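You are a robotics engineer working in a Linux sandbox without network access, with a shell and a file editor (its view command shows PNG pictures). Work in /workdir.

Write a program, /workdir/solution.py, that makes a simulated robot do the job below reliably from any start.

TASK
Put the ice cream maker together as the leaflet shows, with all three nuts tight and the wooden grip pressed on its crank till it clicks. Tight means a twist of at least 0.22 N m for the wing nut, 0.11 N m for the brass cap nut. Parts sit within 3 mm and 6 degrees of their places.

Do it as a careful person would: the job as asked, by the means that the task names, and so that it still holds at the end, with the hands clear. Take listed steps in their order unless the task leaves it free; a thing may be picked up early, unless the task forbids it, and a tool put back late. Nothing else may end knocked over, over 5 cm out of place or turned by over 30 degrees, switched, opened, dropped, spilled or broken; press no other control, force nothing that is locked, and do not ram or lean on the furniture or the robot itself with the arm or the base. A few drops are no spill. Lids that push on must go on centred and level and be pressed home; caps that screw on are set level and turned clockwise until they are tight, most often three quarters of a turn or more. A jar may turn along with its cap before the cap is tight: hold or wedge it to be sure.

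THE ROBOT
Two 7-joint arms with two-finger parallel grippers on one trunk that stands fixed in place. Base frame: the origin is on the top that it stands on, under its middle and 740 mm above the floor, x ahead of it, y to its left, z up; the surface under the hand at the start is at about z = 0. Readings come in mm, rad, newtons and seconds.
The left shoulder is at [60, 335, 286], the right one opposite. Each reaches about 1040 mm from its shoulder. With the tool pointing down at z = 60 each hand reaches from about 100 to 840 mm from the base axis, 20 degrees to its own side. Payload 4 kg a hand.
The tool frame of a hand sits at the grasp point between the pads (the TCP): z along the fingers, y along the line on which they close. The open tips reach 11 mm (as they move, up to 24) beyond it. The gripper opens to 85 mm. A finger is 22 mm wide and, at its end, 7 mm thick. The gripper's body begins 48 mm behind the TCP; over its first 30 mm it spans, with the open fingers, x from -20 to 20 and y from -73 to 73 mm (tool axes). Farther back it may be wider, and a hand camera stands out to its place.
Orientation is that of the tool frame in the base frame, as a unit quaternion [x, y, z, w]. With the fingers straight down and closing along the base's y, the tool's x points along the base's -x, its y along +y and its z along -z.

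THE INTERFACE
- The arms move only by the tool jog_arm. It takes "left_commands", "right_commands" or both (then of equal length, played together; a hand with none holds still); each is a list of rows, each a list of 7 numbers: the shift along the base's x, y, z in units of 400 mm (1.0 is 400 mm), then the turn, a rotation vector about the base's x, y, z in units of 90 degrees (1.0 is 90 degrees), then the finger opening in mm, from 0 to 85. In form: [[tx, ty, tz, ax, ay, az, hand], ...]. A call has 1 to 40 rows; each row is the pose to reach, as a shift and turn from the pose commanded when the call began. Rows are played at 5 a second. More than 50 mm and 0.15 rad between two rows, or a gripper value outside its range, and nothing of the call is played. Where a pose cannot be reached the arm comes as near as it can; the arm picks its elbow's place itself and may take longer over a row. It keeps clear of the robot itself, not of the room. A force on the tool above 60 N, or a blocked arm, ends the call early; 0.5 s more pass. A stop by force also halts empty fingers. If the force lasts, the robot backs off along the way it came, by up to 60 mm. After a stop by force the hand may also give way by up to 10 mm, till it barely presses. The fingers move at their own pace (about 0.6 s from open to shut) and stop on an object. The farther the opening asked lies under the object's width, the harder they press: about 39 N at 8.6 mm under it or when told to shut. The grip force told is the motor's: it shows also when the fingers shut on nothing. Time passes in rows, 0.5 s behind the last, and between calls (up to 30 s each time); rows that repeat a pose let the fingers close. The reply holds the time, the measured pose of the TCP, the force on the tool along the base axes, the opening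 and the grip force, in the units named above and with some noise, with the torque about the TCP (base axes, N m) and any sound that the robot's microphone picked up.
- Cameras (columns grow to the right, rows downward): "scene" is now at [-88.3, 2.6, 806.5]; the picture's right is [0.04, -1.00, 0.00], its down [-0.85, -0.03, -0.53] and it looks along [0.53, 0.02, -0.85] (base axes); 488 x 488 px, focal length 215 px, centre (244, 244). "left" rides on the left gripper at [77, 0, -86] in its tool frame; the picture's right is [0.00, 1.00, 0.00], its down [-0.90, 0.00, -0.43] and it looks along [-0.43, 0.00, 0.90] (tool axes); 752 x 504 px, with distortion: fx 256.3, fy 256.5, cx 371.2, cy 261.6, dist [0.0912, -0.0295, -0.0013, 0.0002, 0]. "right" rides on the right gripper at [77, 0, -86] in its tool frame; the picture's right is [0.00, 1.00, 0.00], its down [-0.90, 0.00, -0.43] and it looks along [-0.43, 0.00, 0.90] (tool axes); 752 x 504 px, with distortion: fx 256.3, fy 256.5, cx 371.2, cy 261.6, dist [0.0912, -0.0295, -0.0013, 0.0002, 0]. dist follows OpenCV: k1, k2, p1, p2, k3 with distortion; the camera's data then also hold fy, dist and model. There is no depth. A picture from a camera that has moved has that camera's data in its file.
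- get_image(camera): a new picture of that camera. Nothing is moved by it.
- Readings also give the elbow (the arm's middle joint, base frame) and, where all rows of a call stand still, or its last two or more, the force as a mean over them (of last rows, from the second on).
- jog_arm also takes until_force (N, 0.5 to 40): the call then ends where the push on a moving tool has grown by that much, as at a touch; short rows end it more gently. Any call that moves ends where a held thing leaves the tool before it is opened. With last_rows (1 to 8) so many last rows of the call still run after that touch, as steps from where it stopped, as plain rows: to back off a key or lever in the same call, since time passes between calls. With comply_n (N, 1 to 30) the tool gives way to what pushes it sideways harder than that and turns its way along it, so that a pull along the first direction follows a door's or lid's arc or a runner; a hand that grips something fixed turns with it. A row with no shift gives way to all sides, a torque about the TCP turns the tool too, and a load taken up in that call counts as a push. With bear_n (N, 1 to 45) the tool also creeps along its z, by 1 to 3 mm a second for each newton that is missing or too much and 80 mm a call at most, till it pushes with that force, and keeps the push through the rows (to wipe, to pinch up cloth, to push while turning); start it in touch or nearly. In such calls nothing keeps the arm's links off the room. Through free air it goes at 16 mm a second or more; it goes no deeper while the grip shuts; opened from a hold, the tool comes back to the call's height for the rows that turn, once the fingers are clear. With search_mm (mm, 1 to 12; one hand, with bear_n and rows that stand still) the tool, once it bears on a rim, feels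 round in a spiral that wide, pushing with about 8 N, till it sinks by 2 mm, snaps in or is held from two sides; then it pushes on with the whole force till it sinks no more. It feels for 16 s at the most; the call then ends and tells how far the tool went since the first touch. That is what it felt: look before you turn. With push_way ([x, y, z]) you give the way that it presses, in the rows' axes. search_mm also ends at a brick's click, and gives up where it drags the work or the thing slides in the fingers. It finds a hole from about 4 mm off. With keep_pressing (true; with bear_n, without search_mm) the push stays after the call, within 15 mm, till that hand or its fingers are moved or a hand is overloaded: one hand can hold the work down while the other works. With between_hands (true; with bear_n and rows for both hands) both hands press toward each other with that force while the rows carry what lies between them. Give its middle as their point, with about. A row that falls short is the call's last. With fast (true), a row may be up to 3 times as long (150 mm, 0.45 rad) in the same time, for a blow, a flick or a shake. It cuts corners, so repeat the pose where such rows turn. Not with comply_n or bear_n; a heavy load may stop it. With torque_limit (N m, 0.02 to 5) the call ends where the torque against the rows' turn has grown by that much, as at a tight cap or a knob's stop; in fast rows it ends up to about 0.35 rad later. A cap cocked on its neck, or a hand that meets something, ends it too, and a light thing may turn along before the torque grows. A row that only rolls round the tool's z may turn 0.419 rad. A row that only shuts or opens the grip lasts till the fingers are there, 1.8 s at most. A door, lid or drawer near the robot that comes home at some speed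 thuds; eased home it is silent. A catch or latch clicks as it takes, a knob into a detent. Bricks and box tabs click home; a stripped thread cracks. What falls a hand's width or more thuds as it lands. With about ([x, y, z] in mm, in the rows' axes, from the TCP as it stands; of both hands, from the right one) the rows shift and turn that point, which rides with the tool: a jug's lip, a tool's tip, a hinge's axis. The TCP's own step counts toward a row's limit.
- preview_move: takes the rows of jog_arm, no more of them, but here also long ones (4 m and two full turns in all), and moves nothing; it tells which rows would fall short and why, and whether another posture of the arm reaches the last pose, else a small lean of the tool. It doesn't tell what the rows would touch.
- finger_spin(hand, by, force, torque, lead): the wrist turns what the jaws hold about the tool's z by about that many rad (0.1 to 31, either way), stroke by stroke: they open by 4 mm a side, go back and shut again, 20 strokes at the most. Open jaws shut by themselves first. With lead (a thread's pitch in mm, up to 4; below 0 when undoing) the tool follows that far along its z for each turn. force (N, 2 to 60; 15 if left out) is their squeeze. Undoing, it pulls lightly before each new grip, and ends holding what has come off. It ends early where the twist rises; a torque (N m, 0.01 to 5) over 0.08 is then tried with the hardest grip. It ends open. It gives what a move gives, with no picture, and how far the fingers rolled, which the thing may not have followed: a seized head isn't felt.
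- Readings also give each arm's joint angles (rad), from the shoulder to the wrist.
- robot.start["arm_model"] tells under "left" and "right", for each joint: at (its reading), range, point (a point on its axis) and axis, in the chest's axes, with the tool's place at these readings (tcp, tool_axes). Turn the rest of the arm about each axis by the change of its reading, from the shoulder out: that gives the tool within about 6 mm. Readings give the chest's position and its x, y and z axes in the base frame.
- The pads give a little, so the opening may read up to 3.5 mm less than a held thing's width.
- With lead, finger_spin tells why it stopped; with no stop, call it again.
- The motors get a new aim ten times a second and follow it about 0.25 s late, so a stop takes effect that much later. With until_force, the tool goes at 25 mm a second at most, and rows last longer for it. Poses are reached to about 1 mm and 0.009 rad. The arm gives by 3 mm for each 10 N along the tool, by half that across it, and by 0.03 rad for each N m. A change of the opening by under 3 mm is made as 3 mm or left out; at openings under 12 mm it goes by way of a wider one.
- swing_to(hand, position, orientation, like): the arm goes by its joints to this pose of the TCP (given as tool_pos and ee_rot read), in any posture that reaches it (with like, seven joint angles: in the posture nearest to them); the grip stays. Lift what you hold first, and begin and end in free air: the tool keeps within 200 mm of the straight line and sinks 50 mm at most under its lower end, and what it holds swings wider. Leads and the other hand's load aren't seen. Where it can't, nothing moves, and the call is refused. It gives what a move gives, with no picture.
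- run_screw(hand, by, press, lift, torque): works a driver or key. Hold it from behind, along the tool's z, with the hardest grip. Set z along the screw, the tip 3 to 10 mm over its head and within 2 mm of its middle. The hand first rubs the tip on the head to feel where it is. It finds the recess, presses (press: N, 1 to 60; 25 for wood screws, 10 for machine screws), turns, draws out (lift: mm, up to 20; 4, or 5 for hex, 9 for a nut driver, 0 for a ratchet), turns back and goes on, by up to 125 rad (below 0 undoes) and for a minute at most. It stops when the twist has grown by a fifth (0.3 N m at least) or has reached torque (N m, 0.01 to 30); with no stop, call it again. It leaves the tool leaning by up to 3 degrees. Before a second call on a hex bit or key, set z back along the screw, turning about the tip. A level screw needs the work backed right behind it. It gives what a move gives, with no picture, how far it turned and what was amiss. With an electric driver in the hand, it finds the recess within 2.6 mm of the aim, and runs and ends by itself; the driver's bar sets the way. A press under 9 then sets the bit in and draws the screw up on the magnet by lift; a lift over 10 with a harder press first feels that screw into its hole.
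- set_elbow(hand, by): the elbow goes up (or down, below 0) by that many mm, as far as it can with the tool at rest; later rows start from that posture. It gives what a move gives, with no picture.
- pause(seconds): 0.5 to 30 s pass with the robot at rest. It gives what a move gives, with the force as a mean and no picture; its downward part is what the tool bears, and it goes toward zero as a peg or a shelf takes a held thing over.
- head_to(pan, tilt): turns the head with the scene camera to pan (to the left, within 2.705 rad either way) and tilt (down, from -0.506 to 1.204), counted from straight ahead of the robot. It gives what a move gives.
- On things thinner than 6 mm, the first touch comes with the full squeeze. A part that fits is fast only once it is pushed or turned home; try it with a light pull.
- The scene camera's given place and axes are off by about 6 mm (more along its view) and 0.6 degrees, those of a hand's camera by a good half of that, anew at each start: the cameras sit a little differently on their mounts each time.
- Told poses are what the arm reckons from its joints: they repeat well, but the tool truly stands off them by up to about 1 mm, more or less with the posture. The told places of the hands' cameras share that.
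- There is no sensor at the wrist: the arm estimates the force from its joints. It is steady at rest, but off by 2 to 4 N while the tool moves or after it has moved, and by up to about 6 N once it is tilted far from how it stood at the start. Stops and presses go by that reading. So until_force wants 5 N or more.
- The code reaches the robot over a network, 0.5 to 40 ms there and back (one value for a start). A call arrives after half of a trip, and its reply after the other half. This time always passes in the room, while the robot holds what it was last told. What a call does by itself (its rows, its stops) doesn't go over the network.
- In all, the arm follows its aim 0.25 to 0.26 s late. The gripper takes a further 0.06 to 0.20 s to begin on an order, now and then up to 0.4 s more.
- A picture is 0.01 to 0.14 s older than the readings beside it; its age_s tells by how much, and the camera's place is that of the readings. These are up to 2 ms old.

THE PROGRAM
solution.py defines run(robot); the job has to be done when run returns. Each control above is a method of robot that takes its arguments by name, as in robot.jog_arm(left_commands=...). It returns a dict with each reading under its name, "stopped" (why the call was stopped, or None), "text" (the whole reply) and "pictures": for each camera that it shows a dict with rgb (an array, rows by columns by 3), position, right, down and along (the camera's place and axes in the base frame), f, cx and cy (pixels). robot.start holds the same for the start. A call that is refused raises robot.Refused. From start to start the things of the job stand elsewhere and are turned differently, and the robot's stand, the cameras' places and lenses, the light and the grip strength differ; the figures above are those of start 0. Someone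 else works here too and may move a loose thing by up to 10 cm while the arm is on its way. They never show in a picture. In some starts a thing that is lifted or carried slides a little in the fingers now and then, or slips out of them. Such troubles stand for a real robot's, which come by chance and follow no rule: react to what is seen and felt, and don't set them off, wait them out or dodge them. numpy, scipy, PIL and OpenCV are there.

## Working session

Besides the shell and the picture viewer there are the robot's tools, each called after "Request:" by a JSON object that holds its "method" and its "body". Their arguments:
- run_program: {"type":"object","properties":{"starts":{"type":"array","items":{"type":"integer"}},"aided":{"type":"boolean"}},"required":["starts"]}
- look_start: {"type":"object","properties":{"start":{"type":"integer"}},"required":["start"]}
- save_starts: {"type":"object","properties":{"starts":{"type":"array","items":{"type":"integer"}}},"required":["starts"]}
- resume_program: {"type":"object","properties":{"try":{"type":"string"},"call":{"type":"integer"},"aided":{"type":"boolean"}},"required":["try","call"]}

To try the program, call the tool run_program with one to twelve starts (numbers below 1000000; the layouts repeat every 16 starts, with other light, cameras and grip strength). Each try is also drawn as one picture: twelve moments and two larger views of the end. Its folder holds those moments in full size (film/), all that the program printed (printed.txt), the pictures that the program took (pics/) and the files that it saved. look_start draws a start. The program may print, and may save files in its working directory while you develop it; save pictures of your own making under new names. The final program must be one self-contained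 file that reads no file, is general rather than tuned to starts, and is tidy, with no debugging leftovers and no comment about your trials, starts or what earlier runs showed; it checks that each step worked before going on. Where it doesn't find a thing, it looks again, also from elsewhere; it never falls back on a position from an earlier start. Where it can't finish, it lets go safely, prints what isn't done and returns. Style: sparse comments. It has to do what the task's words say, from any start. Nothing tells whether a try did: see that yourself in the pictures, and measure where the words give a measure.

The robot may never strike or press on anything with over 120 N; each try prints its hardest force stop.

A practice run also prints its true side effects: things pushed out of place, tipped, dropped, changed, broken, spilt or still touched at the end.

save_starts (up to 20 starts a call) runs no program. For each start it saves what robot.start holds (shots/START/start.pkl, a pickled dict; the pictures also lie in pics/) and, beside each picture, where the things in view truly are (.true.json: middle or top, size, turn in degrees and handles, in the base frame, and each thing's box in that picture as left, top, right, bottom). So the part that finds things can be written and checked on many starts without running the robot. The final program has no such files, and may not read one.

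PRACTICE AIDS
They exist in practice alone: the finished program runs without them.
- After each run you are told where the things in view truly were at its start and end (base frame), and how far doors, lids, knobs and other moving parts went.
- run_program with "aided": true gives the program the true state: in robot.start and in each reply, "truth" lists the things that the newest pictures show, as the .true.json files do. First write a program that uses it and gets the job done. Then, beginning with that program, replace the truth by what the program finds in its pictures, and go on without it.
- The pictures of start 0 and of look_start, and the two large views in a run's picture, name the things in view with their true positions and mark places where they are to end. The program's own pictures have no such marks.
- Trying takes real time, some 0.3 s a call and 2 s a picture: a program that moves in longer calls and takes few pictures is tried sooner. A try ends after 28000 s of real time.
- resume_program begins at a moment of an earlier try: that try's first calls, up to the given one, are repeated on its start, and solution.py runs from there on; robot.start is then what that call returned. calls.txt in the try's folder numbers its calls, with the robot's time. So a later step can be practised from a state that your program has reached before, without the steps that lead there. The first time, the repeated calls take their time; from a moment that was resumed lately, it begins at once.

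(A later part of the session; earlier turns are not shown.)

Request:
{"method": "run_program", "body": {"starts": [0], "aided": true}}

```text
start 0: the program ran to its end; ended at 54 s after 48 calls; force stops 0; side effects: none; picture: runs/007_start0/film.png
truly, at the start (base frame, mm): ice cream pail middle [346.0, -64.0, 104.0], turned 135.0 degrees; cream can middle [153.0, 159.0, 81.0], turned 58.0 degrees; dasher middle [450.0, 117.0, 32.0], turned 95.0 degrees; can lid middle [511.0, -214.0, 21.0], turned 135.0 degrees; cross frame middle [664.0, -254.0, 29.0], turned -135.0 degrees; crank arm middle [582.0, -155.0, 26.0], turned 135.0 degrees; wing nut middle [779.0, -137.0, 9.0], turned -24.0 degrees; wing nut middle [764.0, -258.0, 8.0], turned 5.0 degrees; brass cap nut middle [533.0, 106.0, 10.0], turned -73.0 degrees; crank grip middle [621.0, 25.0, 12.0], turned 113.0 degrees; ice cream maker leaflet middle [384.0, -449.0, 133.0], turned 122.0 degrees; ice cream parts board middle [603.0, -193.0, 9.0], turned 135.0 degrees; ice cream parts board middle [241.0, 205.0, 9.0], turned 134.0 degrees
truly, at the end (base frame, mm): ice cream pail middle [346.0, -64.0, 104.0], turned 135.0 degrees; cream can middle [346.0, -64.0, 89.0], turned 55.0 degrees; dasher middle [364.0, 22.0, 165.0], turned -6.0 degrees; can lid middle [511.0, -214.0, 21.0], turned 135.0 degrees; cross frame middle [664.0, -254.0, 29.0], turned -135.0 degrees; crank arm middle [582.0, -155.0, 26.0], turned 135.0 degrees; wing nut middle [779.0, -137.0, 9.0], turned -24.0 degrees; wing nut middle [764.0, -258.0, 8.0], turned 5.0 degrees; brass cap nut middle [533.0, 106.0, 10.0], turned -73.0 degrees; crank grip middle [621.0, 25.0, 12.0], turned 113.0 degrees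; ice cream maker leaflet middle [384.0, -449.0, 133.0], turned 122.0 degrees; ice cream parts board middle [241.0, 205.0, 9.0], turned 134.0 degrees; ice cream parts board middle [603.0, -193.0, 9.0], turned 135.0 degrees
.33, -0.07, 0.19] w 30.0 0.2  
grip t 11.0 [178.2, 115.9, 155.3] F [-1.1, 2.6, -0.6] M [-0.35, -0.14, 0.2] w 2.9 34.7  {'left_mean force': [-0.9, 2.44, -0.8], 'right_mean force': [-1.9, 1.19, 0.32]}
lift t 13.5 [176.9, 118.0, 375.0] F [-0.6, 0.7, -3.4] M [-0.31, -0.26, 0.02] w 2.4 33.4  
   TRUTH [([153.0, 159.0, 299.0], 54.0, 1, [226.0, 372.0])]
low t 19.3 [370.5, -106.8, 184.6] F [-0.3, -1.1, -2.3] M [0.1, -0.22, 0.03] w 2.4 33.5  
   TRUTH [([346.0, -65.0, 109.0], 55.0, 1, [36.0, 182.0])]
down t 21.4 [371.0, -106.7, 164.1] F [0.3, -0.6, -2.5] M [0.06, -0.04, 0.08] w 2.4 33.6 stopped in row 8 (left hand): the force on the tool changed by as much as was asked; the commanded pose now lies on the row's line, as far along as the tool got 
   TRUTH [([347.0, -65.0, 89.0], 54.0, 0, [16.0, 161.0])]
   TRUTH [([347.0, -65.0, 89.0], 54.0, 0, [16.0, 161.0])]
unreachable [556.0960378  125.80228176  85.62311102]
at dasher t 33.7 [518.3, 121.7, 40.1] F [-0.1, 3.4, -0.2] M [-0.32, 0.12, 0.37] w 35.5 0.1  
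grip t 35.4 [518.2, 121.8, 39.9] F [-0.1, 3.2, 0.0] M [-0.31, 0.12, 0.37] w 10.0 38.9  {'left_mean force': [-0.1, 3.28, -0.05], 'right_mean force': [-1.88, 1.15, 0.34]}
lift t 38.3 [518.1, 122.6, 201.2] F [2.1, 1.5, -0.9] M [0.0, 0.02, 0.09] w 10.0 38.4  {'left hand out of reach, approached as far as the arm can': 'row 7 (row 7: joint 6 at its end (1 is at the shoulder); short by 13.0 mm and 0.0 rad)'}
   TRUTH [([450.0, 116.0, 192.0], 92.0, 88, [126.0, 257.0])]
(np.float64(0.1283485390445165), 105) [-0.37993779 -0.66518521 -0.64278761]
over t 46.7 [349.5, -57.4, 385.9] F [-1.8, -1.5, -2.3] M [0.1, -0.14, 0.09] w 9.6 38.7  
   TRUTH [([344.0, -67.0, 318.0], -76.0, 4, [210.0, 425.0])]
   TRUTH [([345.0, -67.0, 278.0], -76.0, 4, [171.0, 385.0])]
down t 49.8 [349.6, -57.9, 320.5] F [-1.2, 1.0, 0.6] M [0.13, -0.1, 0.01] w 9.6 38.7 stopped in row 5 (left hand): the force on the tool changed by as much as was asked; the commanded pose now lies on the row's line, as far along as the tool got 
   TRUTH [([344.0, -67.0, 252.0], -76.0, 4, [145.0, 359.0])]
down t 50.8 [349.9, -57.6, 320.5] F [-0.9, 1.7, -2.8] M [-0.31, 0.02, 0.0] w 9.6 38.5 stopped in row 3 (left hand): the force on the tool changed by as much as was asked; the commanded pose now lies on the row's line, as far along as the tool got 
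   TRUTH [([344.0, -67.0, 252.0], -76.0, 4, [145.0, 359.0])]
   TRUTH [([364.0, 22.0, 165.0], -6.0, 91, [118.0, 213.0])]
   TRUTH [([364.0, 22.0, 165.0], -6.0, 91, [118.0, 213.0])]
```

```bash
cd /workdir && ls && wc -l src/*.py dev/*.py && cat dev/build.sh
```

```text
__pycache__
dev
pics
runs
shots
solution.py
src
start0
  106 src/a_math.py
   82 src/b_shape.py
  235 src/c_view.py
   88 src/d_arm.py
   39 src/e_parts.py
   50 dev/ba.py
   45 dev/base.py
   47 dev/explore.py
   83 dev/fingers.py
   62 dev/lib.py
   16 dev/mont.py
    4 dev/t1.py
   15 dev/t2.py
  872 total
#!/bin/sh
cd /workdir; cat src/*.py "$@" > solution.py; python3 -m py_compile solution.py
```

```bash
cd /workdir && cat src/a_math.py src/b_shape.py src/c_view.py
```

```text
"""Puts the ice cream maker together: can, dasher, lid, frame, wing nuts, crank, cap nut, grip.

Lengths are mm and angles rad. A pose is a 4 x 4 matrix in the base frame.
"""
import itertools

import cv2
import numpy as np
from scipy.ndimage import map_coordinates
from scipy.optimize import least_squares
from scipy.spatial import ConvexHull
from scipy.spatial.transform import Rotation

EX, EY, EZ = np.eye(3)
DEG = np.pi / 180
HANDS = ("left", "right")


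class Trouble(Exception):
    """A step did not work."""


# ---------------------------------------------------------------- poses

def norm(v):
    return np.linalg.norm(v, axis=-1)


def unit(v):
    v = np.asarray(v, float)
    return v / np.maximum(norm(v), 1e-12)[..., None]


def wrap(angle, period=2 * np.pi):
    return (angle + period / 2) % period - period / 2


def heading(v):
    return np.arctan2(v[1], v[0])


def level(angle):
    return np.array([np.cos(angle), np.sin(angle), 0.0])


def between(a, b):
    return np.arccos(np.clip(unit(a) @ unit(b), -1, 1))


def turn(rotvec):
    return Rotation.from_rotvec(rotvec).as_matrix()


def rotvec_of(R):
    return Rotation.from_matrix(R[:3, :3]).as_rotvec()


def pose(p=(0, 0, 0), R=None):
    T = np.eye(4)
    T[:3, 3] = p
    if R is not None:
        T[:3, :3] = R[:3, :3]
    return T


def upright(p, yaw=0.0):
    return pose(p, turn(yaw * EZ))


def axes(z, x):
    """The rotation with this z axis and its x axis nearest to x."""
    z = unit(z)
    y = unit(np.cross(z, x))
    return np.stack([np.cross(y, z), y, z], axis=-1)


def inverse(T):
    return pose(-T[:3, :3].T @ T[:3, 3], T[:3, :3].T)


def apply(T, X):
    return np.asarray(X, float) @ T[:3, :3].T + T[:3, 3]


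def shifted(T, d):
    return pose(T[:3, 3] + d, T)


def turned(T, rotvec, about):
    R = turn(rotvec)
    return pose(about + R @ (T[:3, 3] - about), R @ T[:3, :3])


def gap(A, B):
    """Distance and angle between two poses."""
    return norm(A[:3, 3] - B[:3, 3]), norm(rotvec_of(A[:3, :3] @ B[:3, :3].T))


def tool_down(p, yaw=0.0, lean=0.0, side=0.0):
    """The tool pointing down with its camera looking towards yaw; lean lowers the camera."""
    return pose(p, turn(yaw * EZ) @ np.diag([-1.0, 1, -1]) @ turn(-lean * EY) @ turn(side * EX))


def grid(*ranges):
    return np.stack(np.meshgrid(*ranges, indexing="ij"), -1).reshape(-1, len(ranges))


# ---------------------------------------------------------------- shapes

def ring(radius, z, sides=32, at=(0, 0)):
    a = np.arange(sides) * 2 * np.pi / sides
    r = radius * (1 + (np.pi / sides) ** 2 / 3)
    return np.c_[at[0] + r * np.cos(a), at[1] + r * np.sin(a), np.full(sides, z)]


def lathe(*profile, sides=32, at=(0, 0)):
    return np.concatenate([ring(r, z, sides, at) for r, z in profile])


def box(x0, x1, y0, y1, z0, z1):
    return grid([x0, x1], [y0, y1], [z0, z1]).astype(float)


class Shape:
    """A union of convex solids, with outlines drawn on faces that look up (marks) or down."""

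    def __init__(self, solids, marks=(), undersides=()):
        self.solids = solids
        self.points = np.concatenate(solids)
        self.planes, edges = [], []
        for solid in solids:
            hull = ConvexHull(solid)
            normals = hull.equations[:, :3]
            self.planes.append(np.unique(hull.equations.round(5), axis=0))
            for i, (corners, others) in enumerate(zip(hull.simplices, hull.neighbors)):
                for k, j in enumerate(others):
                    if j > i and normals[i] @ normals[j] < 0.9999:
                        a, b = solid[np.delete(corners, k)]
                        edges.append([a, b, normals[i], normals[j]])
        for loops, facing in ((marks, EZ), (undersides, -EZ)):
            for loop in loops:
                edges += [[a, b, facing, 0 * EZ] for a, b in zip(loop, np.roll(loop, 1, 0))]
        self.a, self.b, self.n1, self.n2 = np.array(edges).transpose(1, 0, 2)
        self.sharp = np.sum(self.n1 * self.n2, 1) < 0.6

    def hides(self, X, eye, shrink=0.3):
        """Which of the points lie behind or within a solid, seen from eye."""
        hidden = np.zeros(len(X), bool)
        for planes in self.planes:
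            here = X @ planes[:, :3].T + planes[:, 3] + shrink
            slope = (planes[:, :3] @ eye + planes[:, 3] + shrink) - here
            t = -here / np.where(np.abs(slope) < 1e-9, 1e-9, slope)
            enter = np.where(slope < 0, t, 0).max(1)
            leave = np.where(slope >= 0, t, 1).min(1)
            hidden |= np.maximum(enter, 0) < np.minimum(leave, 1)
        return hidden

    def outline(self, eye, step):
        """Points about step apart on the edges that show from eye, and their directions."""
        sight = unit(eye - (self.a + self.b) / 2)
        f1, f2 = np.sum(sight * self.n1, 1), np.sum(sight * self.n2, 1)
        shown = np.flatnonzero((f1 * f2 < 0) | self.sharp & (np.maximum(f1, f2) > 0.1))
        along = self.b[shown] - self.a[shown]
        length = norm(np.cross(along, sight[shown]))
        ends = np.cumsum(length)
        if len(ends) == 0 or ends[-1] < step:
            return np.zeros((0, 3)), np.zeros((0, 3))
        s = np.arange(step / 2, ends[-1], step)
        k = np.searchsorted(ends, s)
        X = self.b[shown][k] - along[k] * ((ends[k] - s) / length[k])[:, None]
        free = ~self.hides(X, eye)
        return X[free], unit(along[k][free])


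def tip_reach(width):
    """How far the finger tips stand out beyond the TCP at this opening."""
    return np.sqrt(57.15 ** 2 - (width / 2 - 4.9) ** 2) - 32.2


def gripper_shape(width):
    y, z = width / 2, tip_reach(width)
    half = [box(-11, 11, y, y + 7.5, z - 38, z),
            box(-8, 8, y + 6, y + 14, z - 46, z - 14),
            np.r_[box(-19, 19, y, y + 13, z - 52, z - 39), box(-19, 19, 6, 20, -84, -74)],
            np.r_[box(-14, 14, y + 10, y + 32, z - 58, z - 43), box(-14, 14, 20, 30 + y, -92, -80)]]
    return Shape(half + [s * [1, -1, 1] for s in half]
                 + [box(-11, 11, -16, 16, -90, -48), box(-30, 30, -40, 40, -100, -58)])


# ---------------------------------------------------------------- pictures

NOMINAL_MOUNT = pose([77, 0, -86.5], axes([-0.4297, 0, 0.903], EY))

# Straight stretches of one open finger's outline, in the tool frame: from, to, points on it.
FINGER_EDGES = (
    (6.40, -42.61, 10.72, -6.90, -42.60, 10.62, 5),
    (-10.53, -42.60, 6.67, -10.65, -42.58, -24.95, 8),
    (10.04, -48.03, 8.91, 9.88, -43.36, 9.13, 3),
    (7.25, -55.97, -22.40, 7.14, -55.96, -7.69, 6),
    (7.20, -66.58, -33.27, 7.15, -61.75, -31.46, 4),
    (12.15, -72.15, -55.05, 12.25, -73.70, -42.18, 8),
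    (17.10, -30.41, -48.15, 17.26, -21.86, -58.16, 8),
    (10.35, -14.35, -48.63, 10.40, -8.62, -48.66, 5),
    (10.37, -6.88, -48.90, 10.31, -1.30, -50.37, 4),
    (12.20, -69.40, -34.84, 12.13, -67.47, -34.63, 2),
    (12.25, -73.67, -38.92, 12.11, -71.40, -35.52, 3),
    (16.04, -52.84, -35.87, 11.84, -53.77, -28.92, 3),
    (7.99, -22.11, -53.34, 8.91, -17.70, -51.00, 4),
)
HUE_AND_LIGHT = np.c_[1.6 * (np.eye(3) - 1 / 3), np.full(3, 1 / 3)].astype(np.float32)


def sample(image, uv):
    return map_coordinates(image, [uv[..., 1], uv[..., 0]], order=1, mode="nearest")


def told_camera(picture):
    return pose(picture["position"], axes(picture["along"], picture["right"]))


class View:
    """A picture with its camera's pose; for a hand camera also the tool's pose and opening."""

    def __init__(self, picture, camera, tool=None, width=85.0):
        self.picture, self.camera, self.tool, self.width = picture, camera, tool, width
        self.eye = camera[:3, 3]
        self.rgb = picture["rgb"]
        self.size = np.array(self.rgb.shape[1::-1])
        self.f = np.array([picture["f"], picture.get("fy", picture["f"])])
        self.centre = np.array([picture["cx"], picture["cy"]]) - 0.5
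        self.dist = np.array(picture.get("dist", np.zeros(5)), float)
        self.gripper = None if tool is None else gripper_shape(width)
        self.cache = {}

    def project(self, X, camera=None):
        camera = self.camera if camera is None else camera
        c = (X - camera[:3, 3]) @ camera[:3, :3]
        depth = np.maximum(c[..., 2], 1e-3)
        x, y = np.clip(c[..., 0] / depth, -1.8, 1.8), np.clip(c[..., 1] / depth, -1.4, 1.4)
        k1, k2, p1, p2 = self.dist[:4]
        r = x * x + y * y
        g = 1 + k1 * r + k2 * np.minimum(r, 3.2) ** 2
        return self.centre + self.f * np.stack([x * g + 2 * p1 * x * y + p2 * (r + 2 * x * x),
                                                y * g + p1 * (r + 2 * y * y) + 2 * p2 * x * y], -1)

    def rays(self, uv):
        d = (np.asarray(uv, float).reshape(-1, 1, 2) - self.centre) / self.f
        d = cv2.undistortPointsIter(d, np.eye(3), self.dist, None, None, (3, 30, 1e-7))[:, 0]
        return unit(np.c_[d, np.ones(len(d))] @ self.camera[:3, :3].T)

    def on_plane(self, uv, z):
        d = self.rays(uv)
        return self.eye + d * ((z - self.eye[2]) / np.minimum(d[:, 2], -1e-3))[:, None]

    def inside(self, uv, border=4):
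        return np.all((uv > border) & (uv < self.size - 1 - border), -1)

    def shows(self, X, others=()):
        """Which points are in the picture and not hidden by the gripper or by other things."""
        free = self.inside(self.project(X)) & ((X - self.eye) @ self.camera[:3, 2] > 15)
        blockers = list(others) if self.tool is None else [(self.gripper, self.tool), *others]
        for shape, T in blockers:
            back = inverse(T)
            free[free] = ~shape.hides(apply(back, X[free]), apply(back, self.eye), -0.4)
        return free

    def tensor(self, blur):
        """Products of the colour gradients, with changes of hue counted more than of light."""
        if blur not in self.cache:
            c = cv2.GaussianBlur(self.rgb.astype(np.float32), (0, 0), blur)
            scale = np.hypot(blur, 1) / 8 / (cv2.GaussianBlur(c, (0, 0), 6) + 25)
            gx, gy = (cv2.Sobel(c, -1, i, 1 - i) * scale @ HUE_AND_LIGHT for i in (1, 0))
            self.cache[blur] = np.dstack([(a * b).sum(2) for a, b in ((gx, gx), (gx, gy), (gy, gy))])
        return self.cache[blur]

    def edge(self, uv, n, blur=0.7):
        """Strength of an edge that crosses the normals n at the pixels uv."""
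        flat = uv.reshape(-1, uv.shape[-2], 2).astype(np.float32)
        J = cv2.remap(self.tensor(blur), flat, None, cv2.INTER_LINEAR).reshape(*uv.shape[:-1], 3)
        x, y = n[..., 0], n[..., 1]
        across = J[..., 0] * x * x + 2 * J[..., 1] * x * y + J[..., 2] * y * y
        return np.sqrt(np.maximum(across - 1.5 * (J[..., 0] + J[..., 2] - across), 0))

    def contour(self, shape, T, others=(), step=3.0):
        """The shape's visible edge points (base frame), their pixels and normals there."""
        eye = apply(inverse(T), self.eye)
        X, along = shape.outline(eye, step * norm(eye - shape.points.mean(0)) / self.f[0])
        X, along = apply(T, X), along @ T[:3, :3].T
        free = self.shows(X, others)
        X, along = X[free], along[free]
        uv = self.project(X)
        return X, uv, unit(self.project(X + 0.1 * along) - uv)[:, ::-1] * [1, -1]


def finger_mount(views):
    """Where a hand camera sits in the tool frame, from the outline of its open fingers."""
    ends = np.array(FINGER_EDGES)
    X = np.concatenate([np.linspace(e[:3], e[3:6], int(e[6])) for e in ends])
    along = np.repeat(unit(ends[:, 3:6] - ends[:, :3]), ends[:, 6].astype(int), 0)
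    X, along = np.r_[X, X * [1, -1, 1]], np.r_[along, along * [-1, 1, -1]]
    grey = np.mean([cv2.cvtColor(v.rgb, cv2.COLOR_RGB2GRAY) for v in views], 0, dtype=np.float32)

    def mount(x):
        return NOMINAL_MOUNT @ pose(x[:3], turn(x[3:6]))

    def pixels(x, points=X):
        return views[0].project(points, mount(x))

    x = np.zeros(7)
    n = unit(pixels(x, X + 0.1 * along) - pixels(x))[:, ::-1] * [1, -1]
    shifts = grid(*[np.arange(-10.0, 10.1)] * 3)
    uv = views[0].project(X - (shifts @ NOMINAL_MOUNT[:3, :3].T)[:, None], NOMINAL_MOUNT)
    soft = cv2.GaussianBlur(np.sqrt(grey), (0, 0), 1.5)
    contrast = np.clip(sample(soft, uv + 2.5 * n) - sample(soft, uv - 2.5 * n), -1, 2)
    x[:3] = shifts[contrast.sum(1).argmax()]
    grey = cv2.GaussianBlur(grey, (0, 0), 0.8)
    for reach in (6, 3, 2):
        uv, s = pixels(x), np.arange(-reach - 1, reach + 1.01, 0.25)
        line = uv[:, None] + s[:, None] * n[:, None]
        profile = sum(sample(grey, line + k * (n[:, ::-1] * [1, -1])[:, None]) for k in (-1, 0, 1)) / 3
        rise = profile[:, 8:] - profile[:, :-8]
        top = rise.max(1, keepdims=True)
        weight = np.exp((rise - top) / (0.08 * np.abs(top) + 1e-6))
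        found = uv + n * (weight @ s[4:-4] / weight.sum(1))[:, None]
        good = (top[:, 0] > np.maximum(12, rise[:, [0, -1]].max(1))) & views[0].inside(uv)

        def misses(y):
            across = (np.sum((pixels(y) - found) * n, 1) + y[6])[good]
            return np.r_[across / 0.3, y[:3] / 4, y[3:6] / 0.006, y[6] / 0.5]

        x = least_squares(misses, x, loss="cauchy", x_scale=[1, 1, 1, 0.01, 0.01, 0.01, 1]).x
    return mount(x)


# ---------------------------------------------------------------- fitting shapes to pictures

EDGE = 0.02


def moved_by(T, x):
    return pose(T[:3, 3] + x[:3], turn(x[3:6]) @ T[:3, :3])


def support(shape, T, views, others=()):
    """The share of the shape's visible outline that lies on edges of the pictures."""
    hits = []
    for view in views:
        X, uv, n = view.contour(shape, T, others)
        if len(X):
            line = uv[:, None] + np.array([-3.0, -0.7, 0, 0.7, 3])[:, None] * n[:, None]
            e = view.edge(line, n[:, None])
            peak = e[:, 1:4].max(1)
            hits.append(np.clip((peak - e[:, [0, 4]].min(1)) / EDGE, 0, 1))
    hits = np.concatenate(hits) if hits else []
    return float(np.sum(hits) / (len(hits) + 8))


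def refine(shape, T, views, prior, others=(), reaches=(6, 4, 3, 2, 1.5)):
    """Moves the pose till the shape's outline lies on the pictures' edges.

    prior(T) gives residuals, in standard deviations, for what else is known of the pose.
    """
    for reach in reaches:
        seen = []
        s = np.arange(-reach - 0.5, reach + 0.51, 0.5)
        for view in views:
            X, uv, n = view.contour(shape, T, others)
            if len(X) < 4:
                continue
            line = uv[:, None] + s[:, None] * n[:, None]
            side = (n[:, ::-1] * [1, -1])[:, None]
            e = sum(view.edge(line + k * side, n[:, None]) for k in (-1.2, 0, 1.2)) / 3
            before, mid, after = e[:, :-2], e[:, 1:-1], e[:, 2:]
            peaks = (mid >= before) & (mid > after) & (mid > 0.35 * EDGE)
            value = peaks * mid / (mid + 2 * EDGE) * np.exp(-(s[1:-1] / reach) ** 2)
            k = (np.arange(len(X)), value.argmax(1))
            bend = np.minimum(before[k] - 2 * mid[k] + after[k], -1e-9)
            offset = s[1:-1][k[1]] + 0.25 * np.clip((before[k] - after[k]) / bend, -1, 1)
            weight = peaks[k] * np.minimum(mid[k] / (1.5 * EDGE), 1)
            seen.append((view, apply(inverse(T), X), uv + offset[:, None] * n, n, weight))
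        if not seen:
            break
        weight = np.concatenate([item[4] for item in seen])

        def misses(x):
            U = moved_by(T, x)
            return np.concatenate([np.sum((v.project(apply(U, X)) - uv) * n, 1)
                                   for v, X, uv, n, _ in seen] + [prior(U)])

        for _ in range(3):
            r = misses(np.zeros(6))
            steps = np.diag([0.05] * 3 + [5e-4] * 3)
            J = np.stack([(misses(d) - r) / d.max() for d in steps], 1)
            w = np.ones(len(r))
            w[:len(weight)] = 0.5 * weight / (1 + (r[:len(weight)] / (0.3 * reach)) ** 2)
            H = J.T @ (J * w[:, None]) + np.diag([0.02] * 3 + [20.0] * 3)
            T = moved_by(T, -np.linalg.solve(H, J.T @ (w * r)))
    return T


def slide(shape, T, views, shifts, others=(), blur=1.5):
    """The best of these shifts of the pose, and how well the outline meets edges there."""
    total, count = np.zeros(len(shifts)), 8
    for view in views:
        X, uv, n = view.contour(shape, T, others, step=4.0)
        if len(X):
            e = view.edge(view.project(X + shifts[:, None]), n, blur)
            total += (e / (e + 1.5 * EDGE)).sum(1)
            count += len(X)
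    k = total.argmax()
    return total[k] / count, shifted(T, shifts[k])


def spread(radius, step, heights=(0.0,)):
    line = np.arange(-round(radius / step), round(radius / step) + 1) * step
    shifts = grid(line, line, heights)
    return shifts[norm(shifts[:, :2]) <= radius + 0.1]


def near(T0, shift, angle):
    """A prior: within these deviations of T0, along and about the base axes."""
    return lambda T: np.r_[(T[:3, 3] - T0[:3, 3]) / shift, rotvec_of(T @ inverse(T0)) / angle]
```

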